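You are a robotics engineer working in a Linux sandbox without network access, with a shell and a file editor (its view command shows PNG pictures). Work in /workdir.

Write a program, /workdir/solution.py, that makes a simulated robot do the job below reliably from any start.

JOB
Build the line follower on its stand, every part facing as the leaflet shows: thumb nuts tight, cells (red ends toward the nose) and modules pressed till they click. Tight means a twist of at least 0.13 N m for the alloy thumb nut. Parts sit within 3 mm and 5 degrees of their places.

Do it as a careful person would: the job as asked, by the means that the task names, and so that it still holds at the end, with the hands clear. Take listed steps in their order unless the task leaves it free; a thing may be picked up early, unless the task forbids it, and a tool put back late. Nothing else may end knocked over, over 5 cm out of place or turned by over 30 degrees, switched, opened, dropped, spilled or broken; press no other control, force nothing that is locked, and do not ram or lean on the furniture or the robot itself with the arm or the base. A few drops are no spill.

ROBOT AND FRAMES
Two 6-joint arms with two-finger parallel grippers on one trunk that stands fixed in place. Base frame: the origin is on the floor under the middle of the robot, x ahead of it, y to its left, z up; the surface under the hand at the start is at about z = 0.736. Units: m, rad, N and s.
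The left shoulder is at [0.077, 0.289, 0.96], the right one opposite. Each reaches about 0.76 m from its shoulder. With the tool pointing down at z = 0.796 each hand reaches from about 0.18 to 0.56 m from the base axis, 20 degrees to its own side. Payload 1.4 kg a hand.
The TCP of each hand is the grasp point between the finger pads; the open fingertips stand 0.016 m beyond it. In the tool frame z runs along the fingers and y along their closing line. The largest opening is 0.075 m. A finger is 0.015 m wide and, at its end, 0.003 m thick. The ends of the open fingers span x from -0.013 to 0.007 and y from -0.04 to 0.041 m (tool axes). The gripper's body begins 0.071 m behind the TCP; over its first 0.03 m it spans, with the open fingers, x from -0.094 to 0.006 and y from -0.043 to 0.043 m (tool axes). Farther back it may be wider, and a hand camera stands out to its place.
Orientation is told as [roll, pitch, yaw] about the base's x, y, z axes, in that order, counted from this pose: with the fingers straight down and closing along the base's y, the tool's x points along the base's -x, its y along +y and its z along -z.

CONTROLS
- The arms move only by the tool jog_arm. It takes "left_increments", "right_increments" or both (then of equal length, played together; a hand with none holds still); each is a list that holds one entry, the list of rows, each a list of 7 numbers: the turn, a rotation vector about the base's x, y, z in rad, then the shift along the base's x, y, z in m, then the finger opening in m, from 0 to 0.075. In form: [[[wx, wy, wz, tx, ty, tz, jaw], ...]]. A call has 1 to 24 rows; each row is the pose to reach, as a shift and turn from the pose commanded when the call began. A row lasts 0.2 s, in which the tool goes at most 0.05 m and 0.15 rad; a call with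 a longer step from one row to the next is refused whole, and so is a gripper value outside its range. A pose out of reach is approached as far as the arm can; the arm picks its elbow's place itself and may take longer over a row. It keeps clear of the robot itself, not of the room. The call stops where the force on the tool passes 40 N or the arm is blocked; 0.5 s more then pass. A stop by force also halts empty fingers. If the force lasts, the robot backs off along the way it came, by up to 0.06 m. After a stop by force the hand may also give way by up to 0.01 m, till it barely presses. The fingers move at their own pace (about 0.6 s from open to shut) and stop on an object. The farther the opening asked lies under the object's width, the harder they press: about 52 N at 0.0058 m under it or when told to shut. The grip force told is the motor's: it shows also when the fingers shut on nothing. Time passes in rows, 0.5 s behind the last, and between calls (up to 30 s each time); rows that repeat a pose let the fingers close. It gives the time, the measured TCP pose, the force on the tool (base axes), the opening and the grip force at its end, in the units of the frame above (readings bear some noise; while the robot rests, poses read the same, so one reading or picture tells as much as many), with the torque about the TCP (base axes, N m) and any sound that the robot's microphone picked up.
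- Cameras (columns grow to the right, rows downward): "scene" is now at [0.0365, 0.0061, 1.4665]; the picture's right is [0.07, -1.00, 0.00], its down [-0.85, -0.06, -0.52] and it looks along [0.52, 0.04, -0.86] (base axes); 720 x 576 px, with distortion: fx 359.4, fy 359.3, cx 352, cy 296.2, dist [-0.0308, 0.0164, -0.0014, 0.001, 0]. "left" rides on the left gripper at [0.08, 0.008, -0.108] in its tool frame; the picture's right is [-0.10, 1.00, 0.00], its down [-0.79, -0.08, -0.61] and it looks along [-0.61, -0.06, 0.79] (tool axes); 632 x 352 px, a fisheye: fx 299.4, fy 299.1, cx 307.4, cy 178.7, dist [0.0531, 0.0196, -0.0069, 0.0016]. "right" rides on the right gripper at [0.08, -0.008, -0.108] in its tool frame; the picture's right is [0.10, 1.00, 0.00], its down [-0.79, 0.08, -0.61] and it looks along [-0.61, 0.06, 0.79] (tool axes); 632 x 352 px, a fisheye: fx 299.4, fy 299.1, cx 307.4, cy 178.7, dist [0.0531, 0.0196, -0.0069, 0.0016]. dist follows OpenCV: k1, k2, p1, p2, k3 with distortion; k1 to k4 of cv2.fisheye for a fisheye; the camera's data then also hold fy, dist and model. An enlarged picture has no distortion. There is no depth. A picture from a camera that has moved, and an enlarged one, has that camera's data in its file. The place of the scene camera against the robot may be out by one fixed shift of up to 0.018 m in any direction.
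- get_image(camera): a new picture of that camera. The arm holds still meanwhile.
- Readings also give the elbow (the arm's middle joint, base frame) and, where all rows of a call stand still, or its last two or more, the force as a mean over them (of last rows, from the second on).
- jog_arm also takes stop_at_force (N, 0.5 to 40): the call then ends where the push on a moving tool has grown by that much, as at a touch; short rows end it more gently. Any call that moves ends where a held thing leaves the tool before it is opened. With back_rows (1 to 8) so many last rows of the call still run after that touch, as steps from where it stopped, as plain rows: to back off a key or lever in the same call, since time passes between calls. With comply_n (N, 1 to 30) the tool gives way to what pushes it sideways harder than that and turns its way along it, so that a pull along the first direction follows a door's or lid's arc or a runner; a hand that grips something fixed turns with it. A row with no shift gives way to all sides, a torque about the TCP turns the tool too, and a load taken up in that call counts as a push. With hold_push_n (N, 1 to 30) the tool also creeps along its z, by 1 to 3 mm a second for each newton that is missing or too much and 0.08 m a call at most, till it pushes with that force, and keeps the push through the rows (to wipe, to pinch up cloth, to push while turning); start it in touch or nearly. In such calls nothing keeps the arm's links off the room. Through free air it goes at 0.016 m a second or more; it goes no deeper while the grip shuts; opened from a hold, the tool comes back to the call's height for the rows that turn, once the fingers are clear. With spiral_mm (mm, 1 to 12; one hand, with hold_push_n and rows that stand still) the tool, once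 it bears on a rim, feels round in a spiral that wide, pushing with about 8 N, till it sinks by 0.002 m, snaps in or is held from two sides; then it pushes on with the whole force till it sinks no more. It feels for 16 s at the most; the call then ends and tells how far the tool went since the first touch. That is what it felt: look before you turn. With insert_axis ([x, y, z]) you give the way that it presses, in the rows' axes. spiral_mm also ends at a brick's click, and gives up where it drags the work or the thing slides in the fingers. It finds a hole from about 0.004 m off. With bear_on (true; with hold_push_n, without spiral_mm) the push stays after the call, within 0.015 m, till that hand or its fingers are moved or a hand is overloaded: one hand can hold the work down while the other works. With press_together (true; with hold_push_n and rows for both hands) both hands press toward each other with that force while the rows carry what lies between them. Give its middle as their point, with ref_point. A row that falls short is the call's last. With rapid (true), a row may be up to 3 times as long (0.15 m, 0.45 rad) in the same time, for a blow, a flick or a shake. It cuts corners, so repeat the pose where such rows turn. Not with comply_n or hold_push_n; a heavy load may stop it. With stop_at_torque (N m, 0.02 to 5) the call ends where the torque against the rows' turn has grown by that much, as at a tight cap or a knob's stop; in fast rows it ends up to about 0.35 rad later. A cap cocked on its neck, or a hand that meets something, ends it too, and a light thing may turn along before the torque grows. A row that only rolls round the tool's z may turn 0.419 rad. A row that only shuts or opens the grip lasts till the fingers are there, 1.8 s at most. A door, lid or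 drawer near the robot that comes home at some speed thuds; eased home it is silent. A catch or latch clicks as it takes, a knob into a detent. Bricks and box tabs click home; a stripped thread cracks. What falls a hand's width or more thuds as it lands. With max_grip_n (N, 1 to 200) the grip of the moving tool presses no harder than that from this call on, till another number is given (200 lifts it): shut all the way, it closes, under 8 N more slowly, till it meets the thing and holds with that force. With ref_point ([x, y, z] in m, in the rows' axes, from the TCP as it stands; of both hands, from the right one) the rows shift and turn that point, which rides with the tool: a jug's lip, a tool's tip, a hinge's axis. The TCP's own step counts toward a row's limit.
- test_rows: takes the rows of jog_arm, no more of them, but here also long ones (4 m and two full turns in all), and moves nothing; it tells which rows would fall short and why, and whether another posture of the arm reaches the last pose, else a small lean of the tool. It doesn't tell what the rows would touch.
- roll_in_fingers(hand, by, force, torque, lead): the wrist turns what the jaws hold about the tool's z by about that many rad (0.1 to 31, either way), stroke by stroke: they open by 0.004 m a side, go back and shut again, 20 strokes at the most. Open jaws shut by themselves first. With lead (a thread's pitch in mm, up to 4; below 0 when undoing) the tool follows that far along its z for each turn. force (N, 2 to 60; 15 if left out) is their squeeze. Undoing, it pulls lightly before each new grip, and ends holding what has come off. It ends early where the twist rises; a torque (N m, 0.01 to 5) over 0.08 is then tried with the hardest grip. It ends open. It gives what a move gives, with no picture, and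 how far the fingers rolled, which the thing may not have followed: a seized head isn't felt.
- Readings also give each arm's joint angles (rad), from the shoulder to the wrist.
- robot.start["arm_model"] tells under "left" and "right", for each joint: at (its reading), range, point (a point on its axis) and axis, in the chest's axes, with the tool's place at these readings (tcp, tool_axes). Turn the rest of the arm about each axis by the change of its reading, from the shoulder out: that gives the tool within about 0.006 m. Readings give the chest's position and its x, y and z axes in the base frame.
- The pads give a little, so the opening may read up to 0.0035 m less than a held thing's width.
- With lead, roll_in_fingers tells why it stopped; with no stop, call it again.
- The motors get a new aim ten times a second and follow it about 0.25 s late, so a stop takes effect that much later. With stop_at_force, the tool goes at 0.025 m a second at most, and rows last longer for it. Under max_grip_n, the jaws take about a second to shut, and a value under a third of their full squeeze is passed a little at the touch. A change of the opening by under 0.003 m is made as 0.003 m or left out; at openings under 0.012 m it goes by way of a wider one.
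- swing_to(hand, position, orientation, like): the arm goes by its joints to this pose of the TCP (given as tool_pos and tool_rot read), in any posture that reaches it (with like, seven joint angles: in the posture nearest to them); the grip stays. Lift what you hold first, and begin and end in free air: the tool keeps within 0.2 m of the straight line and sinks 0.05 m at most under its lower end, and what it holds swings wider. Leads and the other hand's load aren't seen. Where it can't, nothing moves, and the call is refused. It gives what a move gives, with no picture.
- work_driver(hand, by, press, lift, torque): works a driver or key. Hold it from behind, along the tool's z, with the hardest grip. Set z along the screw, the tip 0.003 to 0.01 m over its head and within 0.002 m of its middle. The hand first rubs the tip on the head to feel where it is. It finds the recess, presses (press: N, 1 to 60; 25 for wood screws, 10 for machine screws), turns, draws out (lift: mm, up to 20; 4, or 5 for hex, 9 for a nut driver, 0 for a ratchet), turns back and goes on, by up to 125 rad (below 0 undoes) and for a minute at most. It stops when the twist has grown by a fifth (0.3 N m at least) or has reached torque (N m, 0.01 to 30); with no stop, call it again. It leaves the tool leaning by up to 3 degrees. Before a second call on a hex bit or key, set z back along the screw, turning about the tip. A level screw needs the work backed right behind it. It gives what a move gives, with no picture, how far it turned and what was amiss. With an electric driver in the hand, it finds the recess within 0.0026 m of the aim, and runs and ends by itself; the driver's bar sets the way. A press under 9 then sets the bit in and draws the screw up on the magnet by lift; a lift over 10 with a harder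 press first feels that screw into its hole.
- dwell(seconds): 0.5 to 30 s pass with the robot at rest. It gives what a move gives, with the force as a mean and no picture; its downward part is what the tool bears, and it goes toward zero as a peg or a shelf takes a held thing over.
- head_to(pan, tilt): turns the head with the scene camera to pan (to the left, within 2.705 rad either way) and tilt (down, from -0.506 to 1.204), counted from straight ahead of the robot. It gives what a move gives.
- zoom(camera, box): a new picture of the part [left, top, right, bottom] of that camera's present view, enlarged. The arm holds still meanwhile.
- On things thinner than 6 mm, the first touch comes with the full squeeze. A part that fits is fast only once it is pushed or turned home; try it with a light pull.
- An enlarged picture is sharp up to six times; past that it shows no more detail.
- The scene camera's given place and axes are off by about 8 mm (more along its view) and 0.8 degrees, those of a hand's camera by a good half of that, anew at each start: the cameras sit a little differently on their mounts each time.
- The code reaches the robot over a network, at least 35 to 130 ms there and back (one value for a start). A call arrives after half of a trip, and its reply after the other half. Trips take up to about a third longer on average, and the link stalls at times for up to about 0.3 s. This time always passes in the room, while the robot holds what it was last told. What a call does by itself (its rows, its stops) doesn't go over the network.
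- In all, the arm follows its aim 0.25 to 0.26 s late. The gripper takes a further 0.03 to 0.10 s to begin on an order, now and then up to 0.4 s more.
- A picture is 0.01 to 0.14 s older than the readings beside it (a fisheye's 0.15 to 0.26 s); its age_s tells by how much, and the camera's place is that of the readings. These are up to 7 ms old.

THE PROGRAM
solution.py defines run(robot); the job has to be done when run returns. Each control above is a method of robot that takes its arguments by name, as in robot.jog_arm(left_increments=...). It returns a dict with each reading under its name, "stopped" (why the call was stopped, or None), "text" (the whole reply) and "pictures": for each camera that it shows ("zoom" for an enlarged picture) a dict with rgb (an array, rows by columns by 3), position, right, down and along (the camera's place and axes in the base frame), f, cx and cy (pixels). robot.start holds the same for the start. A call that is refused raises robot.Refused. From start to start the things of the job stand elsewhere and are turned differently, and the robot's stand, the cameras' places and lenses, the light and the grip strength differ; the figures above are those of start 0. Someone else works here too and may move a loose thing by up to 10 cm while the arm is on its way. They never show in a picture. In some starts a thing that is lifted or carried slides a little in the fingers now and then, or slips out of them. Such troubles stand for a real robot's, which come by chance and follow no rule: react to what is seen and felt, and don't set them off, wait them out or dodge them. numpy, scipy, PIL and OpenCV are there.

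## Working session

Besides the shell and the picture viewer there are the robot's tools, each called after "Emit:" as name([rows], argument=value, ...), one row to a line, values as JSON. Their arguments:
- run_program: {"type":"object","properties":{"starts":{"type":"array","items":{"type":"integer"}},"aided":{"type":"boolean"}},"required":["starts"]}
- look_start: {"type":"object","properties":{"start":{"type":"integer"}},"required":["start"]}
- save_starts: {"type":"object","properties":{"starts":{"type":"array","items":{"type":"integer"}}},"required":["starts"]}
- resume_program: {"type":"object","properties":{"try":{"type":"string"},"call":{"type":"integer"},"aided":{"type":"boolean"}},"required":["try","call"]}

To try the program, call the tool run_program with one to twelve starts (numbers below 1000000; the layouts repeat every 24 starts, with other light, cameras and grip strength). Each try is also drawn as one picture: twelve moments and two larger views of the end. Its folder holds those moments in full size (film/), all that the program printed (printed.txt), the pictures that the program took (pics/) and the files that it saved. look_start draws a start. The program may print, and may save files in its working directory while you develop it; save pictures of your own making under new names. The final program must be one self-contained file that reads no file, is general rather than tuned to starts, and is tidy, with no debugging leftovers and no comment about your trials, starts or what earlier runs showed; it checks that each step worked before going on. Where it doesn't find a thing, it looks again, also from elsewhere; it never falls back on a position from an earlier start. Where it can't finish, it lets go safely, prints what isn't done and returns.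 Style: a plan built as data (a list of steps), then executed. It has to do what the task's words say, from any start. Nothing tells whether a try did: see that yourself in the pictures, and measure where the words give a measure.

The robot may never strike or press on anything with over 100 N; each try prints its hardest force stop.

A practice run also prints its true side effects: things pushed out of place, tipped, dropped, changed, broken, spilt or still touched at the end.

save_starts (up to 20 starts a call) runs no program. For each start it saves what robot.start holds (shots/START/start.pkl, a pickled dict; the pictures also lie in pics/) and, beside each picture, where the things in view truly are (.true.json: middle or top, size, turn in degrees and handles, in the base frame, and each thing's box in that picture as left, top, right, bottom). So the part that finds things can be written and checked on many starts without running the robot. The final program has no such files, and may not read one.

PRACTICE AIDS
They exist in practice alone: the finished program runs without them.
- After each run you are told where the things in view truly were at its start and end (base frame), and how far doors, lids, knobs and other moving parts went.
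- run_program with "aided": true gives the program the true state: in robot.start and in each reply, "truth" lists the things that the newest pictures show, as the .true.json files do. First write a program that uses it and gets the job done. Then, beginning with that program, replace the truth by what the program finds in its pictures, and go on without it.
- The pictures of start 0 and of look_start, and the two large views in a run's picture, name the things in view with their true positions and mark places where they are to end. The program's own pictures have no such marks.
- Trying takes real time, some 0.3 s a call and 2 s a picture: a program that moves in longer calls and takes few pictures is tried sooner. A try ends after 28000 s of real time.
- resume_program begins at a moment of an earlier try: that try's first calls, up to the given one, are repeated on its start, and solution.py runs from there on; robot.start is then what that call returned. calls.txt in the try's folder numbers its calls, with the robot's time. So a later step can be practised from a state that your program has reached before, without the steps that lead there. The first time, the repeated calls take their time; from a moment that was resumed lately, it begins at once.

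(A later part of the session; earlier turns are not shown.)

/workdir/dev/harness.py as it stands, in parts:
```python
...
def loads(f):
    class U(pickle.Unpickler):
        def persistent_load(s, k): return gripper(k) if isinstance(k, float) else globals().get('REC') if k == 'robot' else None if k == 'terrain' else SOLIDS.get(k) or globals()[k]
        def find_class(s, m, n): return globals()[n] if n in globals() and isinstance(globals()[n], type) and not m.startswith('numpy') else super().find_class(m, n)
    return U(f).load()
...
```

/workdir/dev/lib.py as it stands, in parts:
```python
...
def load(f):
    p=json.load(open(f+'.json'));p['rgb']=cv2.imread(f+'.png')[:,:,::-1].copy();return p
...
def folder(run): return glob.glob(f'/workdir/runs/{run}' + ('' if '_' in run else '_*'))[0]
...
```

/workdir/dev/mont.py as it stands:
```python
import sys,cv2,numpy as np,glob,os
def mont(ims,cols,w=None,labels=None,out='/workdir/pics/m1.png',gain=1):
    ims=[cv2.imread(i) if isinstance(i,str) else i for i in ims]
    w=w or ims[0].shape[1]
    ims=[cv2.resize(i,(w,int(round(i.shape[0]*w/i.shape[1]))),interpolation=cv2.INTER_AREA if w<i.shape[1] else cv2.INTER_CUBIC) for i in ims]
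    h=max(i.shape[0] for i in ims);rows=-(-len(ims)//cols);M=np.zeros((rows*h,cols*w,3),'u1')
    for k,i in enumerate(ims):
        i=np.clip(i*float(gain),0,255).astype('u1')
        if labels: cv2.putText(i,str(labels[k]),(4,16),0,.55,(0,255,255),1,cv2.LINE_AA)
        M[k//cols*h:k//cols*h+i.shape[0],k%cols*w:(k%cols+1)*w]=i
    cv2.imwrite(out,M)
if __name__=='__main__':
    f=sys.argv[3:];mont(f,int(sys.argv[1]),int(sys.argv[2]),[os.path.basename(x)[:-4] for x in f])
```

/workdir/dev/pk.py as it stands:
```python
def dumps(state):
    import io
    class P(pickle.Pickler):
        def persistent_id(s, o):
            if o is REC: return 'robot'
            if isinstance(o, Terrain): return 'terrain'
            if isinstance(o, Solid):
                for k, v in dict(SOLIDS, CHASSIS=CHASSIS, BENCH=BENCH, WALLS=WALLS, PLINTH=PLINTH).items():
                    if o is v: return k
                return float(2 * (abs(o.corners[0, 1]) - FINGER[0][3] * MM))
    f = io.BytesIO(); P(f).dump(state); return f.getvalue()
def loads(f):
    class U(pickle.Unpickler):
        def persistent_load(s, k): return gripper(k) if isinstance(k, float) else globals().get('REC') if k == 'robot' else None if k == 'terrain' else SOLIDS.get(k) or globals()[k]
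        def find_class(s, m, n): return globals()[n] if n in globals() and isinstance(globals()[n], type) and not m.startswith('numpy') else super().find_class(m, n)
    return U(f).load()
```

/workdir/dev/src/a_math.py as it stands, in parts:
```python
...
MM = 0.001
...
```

```bash
cd /workdir/dev; cat src/i_search.py src/h_world.py
```

```text
# ----------------------------------------------------------------------------
# Searching for parts
# ----------------------------------------------------------------------------

SEARCH_GRID = np.mgrid[-0.58:0.585:0.01, -0.34:0.285:0.01, 0:0.005:0.01][..., 0].transpose(1, 2, 0)
SURVEY_DISTANCE = 0.29


def study(shop, hand, place, kinds, width, part=None):
    """Take a close view of a place and tell what lies there; a known part is first tried where it should be."""
    view = hand.view(place, width)
    others = shop.landmarks(part) + [known.body for known in shop.parts if known is not part and not known.fitted
                                     and not known.on_rest] + hand.bodies()
    scale = max(2, round(view.f * MM / norm(place - view.pose[:3, 3])))
    novelty, terrain = Novelty(view, others, scale, 15), shop.terrain(part)
    findings = [] if part is None else [confirm(novelty, others, part, terrain)]
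    plain = part and (part.on_rest or part.kind not in MAIN_COLOURS) and findings[0].match > 0.48
    if not plain:
        findings += identify(novelty, others, place, kinds, terrain)
    best = max(findings, key=lambda found: found.worth * (1.06 if part and found is findings[0] else 1), default=None)
    say('study', place / MM, [(f.kind[:4], int(np.degrees(np.arccos(np.clip(f.pose[2, 2], -1, 1)))), int(f.evidence), int(f.area), round(float(f.match), 2)) for f in ([best] + findings[:3] if best else [])])  #D
    snap('study', view, [(SOLIDS[best.kind], best.pose)] if best else others, others)  #D
    if not (plain or best and best.sound):
        return None
    if best.kind == "buzzer":
        best.pose = turned_buzzer(view, best.pose, others, (part or best).pose)
    return best


def turned_buzzer(view, pose, others, earlier):
    """A buzzer looks alike after a quarter turn but for its strips; where they do not show, the earlier pose decides."""
    across, along = strip_gap(view, pose, others)
    say('strips', across, along)  #D
    wrong = across > along + 0.06 if across else along < 0.04 if along else abs(pose[:3, 0] @ earlier[:3, 0]) < 0.7
    return pose @ frame(rot_z(np.pi / 2)) if wrong else pose


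def take_stock(shop, hand, view):
    """Find lost parts among the things that stand out in a wide view; gives the cells of the search grid it covers."""
    novelty = Novelty(view, shop.landmarks() + shop.clutter() + shop.room + hand.bodies(), 2, 8)

    def in_sight(points):
        x, y, z = np.moveaxis(apply(inverse(view.pose), points), -1, 0)
        return (np.abs(x) < 0.85 * z) & (y > -1.4 * z) & (np.linalg.norm(points - view.pose[:3, 3], axis=-1) < 0.42)

    for _, spot in novelty.spots()[:16]:
        known = any(np.min(np.linalg.norm(apply(part.pose, outer_points(part.kind))[:, :2] - spot[:2], axis=1)) < 0.012
                    for part in shop.parts)
        if not shop.lost or known or not in_sight(spot):
            continue
        kinds = {part.kind for part in shop.lost + shop.parts if not (part.fitted or part.on_rest)}
        found = study(shop, hand, spot, sorted(kinds), 0.2 if "deck" in kinds else 0.1)
        for part in [part for part in shop.lost if found and part.kind == found.kind][:1]:
            part.pose = found.pose
            shop.lost.remove(part)
            shop.parts.append(part)
    open_ground = cv2.erode((novelty.depth > 0.15).astype(np.uint8), np.ones((9, 9))) > 0
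    pixels = view.project(SEARCH_GRID + [0, 0, 0.005])
    at = tuple(np.clip(pixels / 2, 0, np.array(novelty.shape[::-1]) - 1).astype(int).T[::-1].transpose(0, 2, 1))
    unhidden = np.linalg.norm(novelty.points[at] - SEARCH_GRID, axis=-1) < 0.03
    return view.inside(pixels, 10) & open_ground[at] & unhidden & in_sight(SEARCH_GRID)


def survey(shop, hand, q, point):
    hand.jaw = 0.015
    shop.travel(hand, q)
    view = shop.look(hand, point, 0.66)
    if not view.oriented and len(hand.calibration.sightings) < 3:
        return np.zeros(SEARCH_GRID.shape[:2], bool)
    return take_stock(shop, hand, view)


def search(shop, first_views=()):
    """Look, from ever new places, where lost parts are likeliest to be, until all are found."""
    free = within_reach(SEARCH_GRID) & (Terrain([], shop.ground).height(SEARCH_GRID) < 0.01)
    x, y = SEARCH_GRID[..., 0], SEARCH_GRID[..., 1]
    hope = np.where((np.abs(x) < 0.51) & (y > -0.29) & (y < 0.18), 1.0, 0.15)
    for part in shop.lost:
        if part.pose is not None:
            hope += 20 * np.exp(-np.sum((SEARCH_GRID - part.middle)[..., :2] ** 2, axis=-1) / 0.11 ** 2)
    hope, cameras = hope * free, []
    for hand, point in first_views:
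        hope[survey(shop, hand, shop.viewpoint(point, SURVEY_DISTANCE, [hand])[1], point)] *= 0.05
    for turn in range(16):
        if not shop.lost:
            return
        point = SEARCH_GRID[np.unravel_index(np.argmax(cv2.GaussianBlur(hope, (0, 0), 5) * free), hope.shape)]
        hope *= 1 - 0.5 * np.exp(-np.sum((SEARCH_GRID - point) ** 2, axis=-1) / 0.06 ** 2)
        try:
            hand, q = shop.viewpoint(point, SURVEY_DISTANCE - 0.05 * (turn > 5), shop.hands, 0.4 * (turn > 5), cameras)
        except Trouble:
            continue
        hope[survey(shop, hand, q, point)] *= 0.05
        cameras = cameras[-3:] + [hand.camera[:3, 3]]


def lose(shop, part):
    if part in shop.parts:
        shop.parts.remove(part)
    part.on_rest, part.on_chassis, part.fitted = False, False, ""
    shop.lost.append(part)


def locate(shop, hand, part, guesses):
    """Find a part on the chassis from guesses of its pose; tells whether it shows."""
    others = [known.body for known in shop.parts if known is not part] + shop.fixtures
    view = shop.look(hand, part.middle, max(0.13, norm(part.solid.high - part.solid.low) + 0.04))
    others += hand.bodies(view.pose @ inverse(hand.mount))
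    fits = [(fit_edges([view], [(part.solid, start)], others, part.middle, stiffness(1.5 * DEG, MM), (12, 6, 3), spacing=4), start)
            for start in guesses]
    fit, start = max(fits, key=lambda item: item[0].match)
    say('  located', part.kind, fit.match, fmt(twist_of(fit.motion @ start @ inverse(guesses[0]), part.middle)))  #D
    snap('located', view, [(part.solid, fit.motion @ start)], others)  #D
    if fit.match > 0.4:
        part.pose = fit.motion @ start
    return fit.match > 0.4


def check_on(shop, hand, part):
    """Look at a part that a hand hovers over; it counts as lost if it is not there."""
    wide = shop.look(hand, part.middle, 0.4)
    if part.on_chassis and locate(shop, hand, part, [part.pose]):
        return
    found = study(shop, hand, part.middle, [part.kind], max(0.11, norm(part.solid.high - part.solid.low) + 0.05), part)
    if not found:
        lose(shop, part)
        take_stock(shop, hand, wide)
        raise Trouble(f"the {part.kind} is no longer where it was")
    part.pose = found.pose
# ----------------------------------------------------------------------------
# What is known of the bench, and getting about above it
# ----------------------------------------------------------------------------

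FOLDED = np.array([0.3, -0.5, 0.2, 1.4, 0, 0])
STRAY_HEIGHT = 0.02


@dataclass(eq=False)
class Part:
    kind: str
    pose: np.ndarray
    fitted: str = ""
    on_rest: bool = False
    on_chassis: bool = False
    thread: float = 0.0

    @property
    def solid(self):
        return SOLIDS[self.kind]

    @property
    def body(self):
        return self.solid, self.pose

    @property
    def middle(self):
        return apply(self.pose, self.solid.middle)


class Workshop:
    """The two hands and the parts that lie about or are fitted; a held part belongs to its hand."""

    def __init__(self, robot):
        self.robot = robot
        board, match = find_board(robot.zoom(camera="scene", box=[0, 0, 720, 576])["pictures"]["zoom"])
        say('board', match, '')  #D
        self.hands = [Hand(robot, name, board) for name in ("left", "right")]
        self.fixtures = [(BENCH, np.eye(4)), (CHASSIS, np.eye(4))]
        self.room = [(WALLS, np.eye(4)), (PLINTH, inverse(board))]
        self.ground = Terrain(self.fixtures + self.room)
        self.parts = [Part(kind, pose, on_rest=True) for kind, pose in RESTS]
        self.lost = [Part(kind, None) for kind in LOOSE]
        self.working = None
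        globals()['SHOP'] = self  #D

    def landmarks(self, without=None):
        return self.fixtures + [part.body for part in self.parts if (part.fitted or part.on_rest) and part is not without]

    def clutter(self, without=None):
        return [part.body for part in self.parts if not (part.fitted or part.on_rest) and part is not without]

    def look(self, hand, point, width):
        """A view round a point, with its camera's pose corrected by the landmarks in it.

        The chassis has some play on its stand, so close views of it leave the bench out.
        """
        view, landmarks = hand.view(point, width), self.landmarks()
        close = int(width < 0.21 and np.all(np.abs(point - CHASSIS.middle) < CHASSIS.high - CHASSIS.middle + [0, 0, 0.03]))
        before = hand.pose  #D
        fit = hand.orient(view, landmarks[close:], landmarks[:close] + self.clutter() + self.room)
        say('  look', fit.match, int(fit.support), fmt(difference(hand.pose, before)))  #D
        if not hand.held: snap('look', view, self.landmarks(), self.clutter() + hand.bodies())  #D
        return view

    def terrain(self, without=None):
        return Terrain([part.body for part in self.parts if part is not without], self.ground)

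    def other(self, hand):
        return self.hands[hand is self.hands[0]]

    def folded(self, hand):
        return FOLDED * [hand.side, 1, 1, 1, 1, 1]

    def headroom(self, hand, q, terrain):
        """How far a hand, its load and its arm stay from everything, with margins fit for travel."""
        calibration, other = hand.calibration, self.other(hand)
        tool, spine = calibration.modelled(q), arm_spine(calibration, q)
        points = [opened(FINGERTIPS[::3], hand.jaw), opened(FINGER_ROOTS[::3], hand.jaw), HAND_BODY[::2]]
        if hand.held:
            points.append(apply(hand.hold, skin(hand.held.solid, 0.015)))
        points = apply(tool, np.vstack(points))
        theirs = np.vstack([arm_spine(other.calibration, other.q), apply(other.pose, [[0, 0, -0.02], [0.08, 0, -0.11]])])
        ours = np.concatenate([spine, points[..., ::12, :]], axis=-2)
        apart = np.linalg.norm(ours[..., None, :] - theirs, axis=-1).min((-1, -2)) - 0.11
        return np.minimum.reduce([terrain.clearance(points, 14), points[..., 2].min(-1) - STRAY_HEIGHT, apart,
                                  terrain.clearance(spine, ARM_RADIUS + 10) - ARM_RADIUS * MM])

    def way_up(self, hand, q, terrain):
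        """Joint angles, from these straight up until the hand is above its surroundings."""
        pose = hand.calibration.pose(q)
        path = np.array([q] + [hand.joints(shift(z=0.015 * k) @ pose) for k in range(1, 7)])
        possible = np.all((path > JOINT_LOW - [0, 0, 0.1, 0, 0, 0]) & (path < JOINT_HIGH), axis=1)
        path = path[:1 + np.cumprod(possible[1:]).sum()]
        return list(path[:1 + np.argmax(np.minimum(self.headroom(hand, path, terrain), 0.008) - 1e-4 * np.arange(len(path)))])

    def route(self, hand, start, end, terrain):
        """The shortest clear one of many arched ways between two postures, as a function of the share gone."""
        random = np.random.default_rng(0)
        lift = np.linalg.lstsq(jacobian((start + end) / 2, forward((start + end) / 2)[:3, 3])[3:, :4], UP, rcond=0.05)[0]
        bulges = [np.r_[lift * height, 0, 0] for height in np.arange(0, 0.2, 0.02)]
        bulges += [(self.folded(hand) - (start + end) / 2) * random.random() * [0, 1, 1, 1, 1, 0]
                   + random.normal(0, 0.15, 6) for _ in range(200)]

        def way(bulge, shares):
            arch = np.sqrt(np.sin(np.pi * np.clip(shares, 0, 1))) * np.minimum(1, 8 * np.minimum(shares, 1 - shares))
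            return start + np.outer(shares, end - start) + np.outer(arch, bulge)

        first, last = (self.headroom(hand, q, terrain) for q in (start, end))
        for bulge in sorted(bulges, key=norm):
            q = way(bulge, np.linspace(0, 1, 41))
            at = forward(q)[:, :3, 3]
            needed = np.minimum.reduce([first + 0.2 * np.linalg.norm(at - at[0], axis=1), np.full(len(q), 0.02),
                                        last + 0.2 * np.linalg.norm(at - at[-1], axis=1)]) - 0.003
            allowed = (np.all(q > np.minimum.reduce([JOINT_LOW, start, end]) - 1e-6)
                       and np.all(q < np.maximum.reduce([JOINT_HIGH, start, end]) + 1e-6))
            if allowed and np.all(self.headroom(hand, q, terrain) > needed):
                return partial(way, bulge)
        raise Trouble(f"the {hand.hand} hand finds no clear way")

    def travel(self, hand, q):
        """Take a hand to a posture: up out of any nook, over, and down into the new one."""
        other = self.other(hand)
        if norm(other.q - self.folded(other)) > 0.3 and norm(q - self.folded(hand)) > 0.3:
            self.travel(other, self.folded(other))
        if self.working is not hand:
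            self.working = hand
            hand.swing(hand.aim)
        terrain = self.terrain()
        near = difference(hand.calibration.pose(q), hand.pose)
        if norm(near[3:5]) < 0.004 and norm(near[:3]) < 0.06:
            path = hand.line(hand.calibration.pose(q), 0.012)
        else:
            up, down = self.way_up(hand, hand.q, terrain), self.way_up(hand, q, terrain)[::-1]
            way = self.route(hand, up[-1], down[0], terrain)
            shares = np.linspace(0, 1, 101)
            poses = forward(way(shares))
            steps = np.linalg.norm(difference(poses[1:], poses[:-1]).reshape(-1, 2, 3), axis=2) / [0.3, 0.06]
            gone = np.r_[0, np.cumsum(steps.max(1) + 1e-6)]
            eased = (1 - np.cos(np.linspace(0, np.pi, int(1.3 * gone[-1]) + 4)[1:])) / 2
            path = [*up[1:], *way(np.interp(eased * gone[-1], gone, shares)), *down[len(down) == 1:]]
        reply = hand.follow(path, rapid=True)
        say('  travel', hand.hand, len(path), 'to', hand.pose[:3, 3] / MM, 'miss', fmt(difference(hand.pose, hand.calibration.pose(q))), reply['stopped'])  #D
        if reply["stopped"]:
            raise Trouble(f"the {hand.hand} hand was stopped on its way: {reply['stopped']}")

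    def viewpoint(self, point, distance, hands, slant=0.0, shun=()):
        """A hand and a posture whose camera looks down on a point, from another side than the shunned places."""
        turns = np.array([rot_z(azimuth) @ rot_x(np.pi - tilt) @ rot_z(roll) @ rot_x(-0.42)
                          for azimuth in np.arange(12) * np.pi / 6 for tilt in np.radians([8, 20, 32, 44])
                          for roll in np.arange(12) * np.pi / 6])
        sights = turns @ rot_x(0.42)[:, 2]
        cameras = frame(turns, point - distance * sights)
        terrain, choices = self.terrain(), []
        for hand in hands:
            q = hand.calibration.rough_joints(cameras @ inverse(hand.mount))
            cost = 3 * np.abs(np.arccos(-sights[:, 2]) - slant) + 0.15 * np.abs(q - hand.q).max(1) + strain(q)
            for place in shun:
                cost += 2 * np.exp(-np.sum((sights - unit(point - place)) ** 2, axis=1) / 0.4 ** 2)
            margin = 0.015 + 3 * np.sqrt(hand.calibration.doubt(hand.q)[5, 5])
            good = np.flatnonzero(strain(q) < 1)
            good = good[self.headroom(hand, q[good], terrain) > min(margin, 0.06)]
            choices += [(cost[k], hand, q[k]) for k in good]
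        if not choices:
            raise Trouble("no camera can be brought to look there")
        return min(choices, key=lambda choice: choice[0])[1:]
```

```bash
cd /workdir/dev; ./L 040 150 | awk '/STEP 4/,/STEP 6/' | grep -E "start|stop|dipped|seen|rubbed|TROUBLE|gripped|pressed|down|slide|locat" | tail -n +71; for r in 033 034 035 036 037; do ./L $r 130 | awk '/STEP 4/,/STEP 6/' | grep -E "stop|dipped|seen|pressed|down|locat"; done | head -40; ./L 040 200 | awk '/STEP 7/,/spanner/' | grep -E "start|study|found"
```

```text
[498 822s] rubbed [0.75 1.45 -0.02 -1.75 2.39 9.58]
[504 830s] dipped [-0.15 -0.3 0.11 0.33 -0.16 7.53] gate 9 [3.18 -5.25 1.95]
[505 830s] seen [-0.16 0.53 0.35 -0.31 -0.19 7.23]
[507 835s] rubbed [0.36 -0.11 -0.25 -0.31 0.05 7.51]
[509 839s] rubbed [0.49 0.12 -0.27 -0.32 -0.01 7.36]
[518 851s] dipped [0.02 0.02 -0.39 0.11 -0.43 7.56] gate 9 [2.93 -5.62 1.35]
[519 851s] seen [0.05 0.92 -0.08 -0.31 -0.51 7.63]
[521 855s] rubbed [-0.02 -0.09 -0.13 -0.32 0.21 7.25]
[523 860s] rubbed [0.08 -0.14 -0.47 -0.32 0.31 6.94]
[524 862s] down [0.09 -0.15 -0.4 -0.28 0.27 6.17] [0.85 -4.49 4.86]
[525 864s] pressed 19 1 [-0.16 -0.29 -0.41 -0.12 0.04 0.01] [-2.14 2.27 0.92]
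[526 868s] pressed 26 1 [-0.3 -0.31 -0.42 0.18 -0.79 -0.21] [5.29 -8.49 -2.78]
[529 870s] located cell 0.71 [-0.07 1.01 0.05 -0.65 0.18 -0.31]
[529 870s] start cell 2.38 left width 18.0 34.0 skew 0.0 along [-0.32 -0.12 -0.94] tip [0.77 0.88 -4.96] 1
[536 883s] gripped 17.1 of 18.0 42.0
[538 884s] stop 1.4 True [12. -17.5 35.] tilt 0.0 along [0.34 0.16 -0.93] 34.0
[544 895s] dipped [-0.57 0.39 0.19 -1.14 -0.95 13.61] gate 15 [-6.57 -7.57 0.66]
[545 895s] seen [-0.58 0.52 0.46 -1.35 -1.03 13.69]
[547 899s] rubbed [-0.5 0.19 -0.34 -0.48 -2.43 12.13]
[551 904s] dipped [0.07 0.07 0.7 0.14 0.82 9.39] gate 9 [-3.1 -3.08 2.04]
[552 904s] seen [0.01 0.22 0.79 0.04 0.54 9.45]
[554 909s] rubbed [0.15 -0.01 -0.23 0.57 -0.37 9.81]
[556 914s] rubbed [0.11 -0.2 -0.57 0.8 -0.63 6.94]
[557 916s] down [0.35 -0.28 -0.28 0.83 0.19 6.35] [-0.78 -1.39 4.58]
[558 918s] pressed 19 1 [0.03 -0.12 -0.31 0.83 -0.21 -0.75] [-1.59 -1.46 -3.43]
[559 922s] pressed 26 1 [-0.18 0.05 -0.31 0.82 -0.22 -0.72] [0.66 1.3 1.62]
[562 924s] located cell 0.81 [0.14 0.55 -0.16 -0.14 -0.2 0.09]
[585 955s] start thumb nut 7.95 right width 17.8 33.8 skew 0.0 along [0.19 0.74 -0.64] tip [0.82 3.08 6.02] 43
[588 965s] study [252.17 157.14 6.22] [('thum', 0, 196, 227, 0.96), ('thum', 0, 196, 227, 0.96)]
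[588 965s] found off by [-0.06 0. -3. -0.68 -0.72 -0.19]
```

```bash
cd /workdir/dev; ./M 040 2 630 304 453 529 562
```

```text
(no output)
```

View /workdir/pics/m1.png

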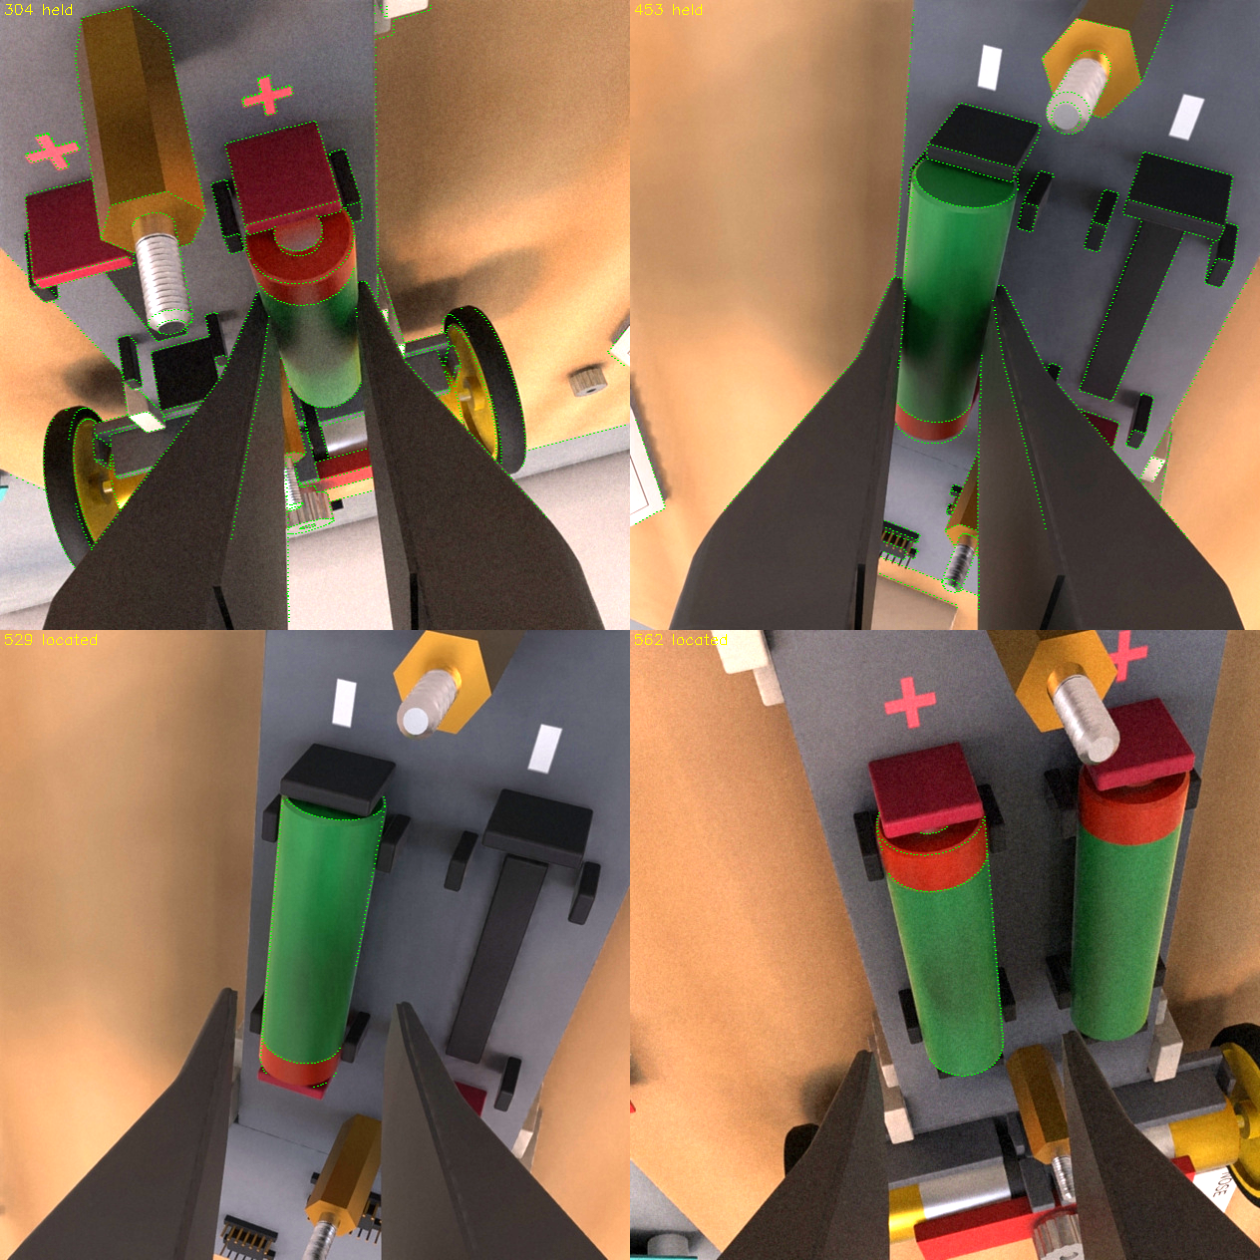

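```bash
cd /workdir/dev; cat lib.py | head -40; python - <<'E'
from lib import *
import pickle
for run in ('038','039','040'):
    L=pickle.load(open(folder(run)+'/log.pkl','rb')); last=None
    for i,(n,k,e,t) in enumerate(L):
        s=sorted([tuple(np.round(x['centre'],2)) for x in e.get('truth',[]) if 'nut' in x['name'] and x['centre'][2]<0.76])
        if s!=last and s and i<400: print(run,i,[tuple(map(float,a[:2])) for a in s]) if len(s)>1 or run=='040' else None; last=s
for f in ('038_start22/cp_0065_cleared','038_start22/cp_0137_after1','039_start22/cp_0193_held'):
    shop=loads(open('../runs/'+f+'.pkl','rb')); print(f,[(np.round(p.middle/MM),p.fitted) for p in shop.parts if p.kind=='thumb nut'],[p.kind for p in shop.lost])
E
ls ../runs/040*/cp*
```

```text
import glob,json,pickle,time,sys,os
for _f in sorted(glob.glob('/workdir/dev/src/*.py')): exec(compile(open(_f).read(),_f,'exec'))
from mont import mont
np.set_printoptions(precision=3,suppress=True,linewidth=200)
def load(f):
    p=json.load(open(f+'.json'));p['rgb']=cv2.imread(f+'.png')[:,:,::-1].copy();return p
def campose(p):
    U,_,V=np.linalg.svd(np.c_[p['right'],p['down'],p['along']]);return frame(U@V,p['position'])
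def overlay(view,bodies,others=(),scale=2,crop=None,gain=None,spacing=3,col=(0,255,0)):
    line=outline(view,list(bodies),list(others),spacing)
    gain=gain or 130/view.level
    im=cv2.resize(np.clip(view.rgb[:,:,::-1]*gain,0,255).astype('u1'),None,fx=scale,fy=scale,interpolation=cv2.INTER_CUBIC)
    for u in np.round((line.pixels+.5)*scale-.5).astype(int): im[u[1],u[0]]=col; im[u[1],min(u[0]+1,im.shape[1]-1)]=col
    if crop is True and len(line.pixels):
        c=(line.pixels.min(0)+line.pixels.max(0))/2*scale;h=(np.ptp(line.pixels,axis=0).max()/2+12)*scale
        im=cv2.getRectSubPix(im,(int(2*h),int(2*h)),(float(int(c[0]))+.5,float(int(c[1]))+.5))
    elif crop not in (None,True): im=im[int(crop[1]*scale):int(crop[3]*scale),int(crop[0]*scale):int(crop[2]*scale)]
    return im
def render(view,bodies,step=1):
    u,v=np.meshgrid(np.arange(0,view.size[0],step),np.arange(0,view.size[1],step))
    d,c,o,_=trace(view,bodies,np.c_[u.ravel(),v.ravel()].astype(float))
    return c.reshape(*u.shape,3)[:,:,::-1].astype('u1')
def say(*a,**k):
    if os.environ.get('SAY'): print(*a)
def snap(*a,**k): pass
def fmt(d): return np.r_[d[:3] / DEG, d[3:] / MM]
exec(open('/workdir/dev/pk.py').read())
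def keep(*a): pass
def checkpoint(*a): pass
IDLE_FRICTION = np.array([4.5, 6, 5, 8, 10, 10]) * 1e-3; LOAD_FRICTION=.14; SAG=np.full(6,.035)
def folder(run): return glob.glob(f'/workdir/runs/{run}' + ('' if '_' in run else '_*'))[0]
def stored(run,call):
    shop,hand,p=loads(open(f'{folder(run)}/v{call:04d}.pkl','rb'));p['rgb']=cv2.imdecode(p['rgb'],1)[:,:,::-1].copy();return shop,hand,p
def replay(run,call):
    shop,hand,p=stored(run,call);shop.ground=Terrain(shop.fixtures+shop.room)
    class R:
        n=call
        def zoom(s,**k): s.n+=1;return dict(text='',pictures=dict(zoom=stored(run,s.n-1)[2]))
    hand.robot=R();hand.rested=True;return shop,hand
038 0 [(0.32, -0.03), (0.66, -0.06), (0.71, -0.22)]
038 58 [(0.32, -0.03), (0.71, -0.22)]
038 63 [(0.32, -0.03), (0.34, -0.08), (0.71, -0.22)]
038 312 [(0.34, -0.08), (0.71, -0.22)]
039 0 [(0.32, -0.03), (0.34, -0.08), (0.71, -0.22)]
039 55 [(0.34, -0.08), (0.71, -0.22)]
040 0 [(0.34, -0.08), (0.71, -0.22)]
040 1 [(0.33, -0.03), (0.34, -0.08), (0.71, -0.22)]
040 6 [(0.33, -0.03), (0.71, -0.22)]
040 399 [(0.33, -0.03)]
038_start22/cp_0065_cleared [(array([252., 157.,   6.]), ''), (array([  16., -203.,   -6.]), ''), (array([  70., -199.,   -6.]), '')] []
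038_start22/cp_0137_after1 [(array([252., 157.,   6.]), ''), (array([  16., -203.,   -6.]), ''), (array([  70., -199.,   -6.]), '')] []
039_start22/cp_0193_held [(array([252., 157.,   6.]), ''), (array([  70., -199.,   -6.]), '')] []
../runs/040_start22/cp_0200_held.pkl
../runs/040_start22/cp_0272_after3.pkl
../runs/040_start22/cp_0283_held.pkl
../runs/040_start22/cp_0396_held.pkl
../runs/040_start22/cp_0470_held.pkl
../runs/040_start22/cp_0529_after4.pkl
../runs/040_start22/cp_0538_held.pkl
../runs/040_start22/cp_0562_after5.pkl
../runs/040_start22/cp_0575_held.pkl
../runs/040_start22/cp_0585_after6.pkl
../runs/040_start22/cp_0594_held.pkl
../runs/040_start22/cp_0688_after7.pkl
```

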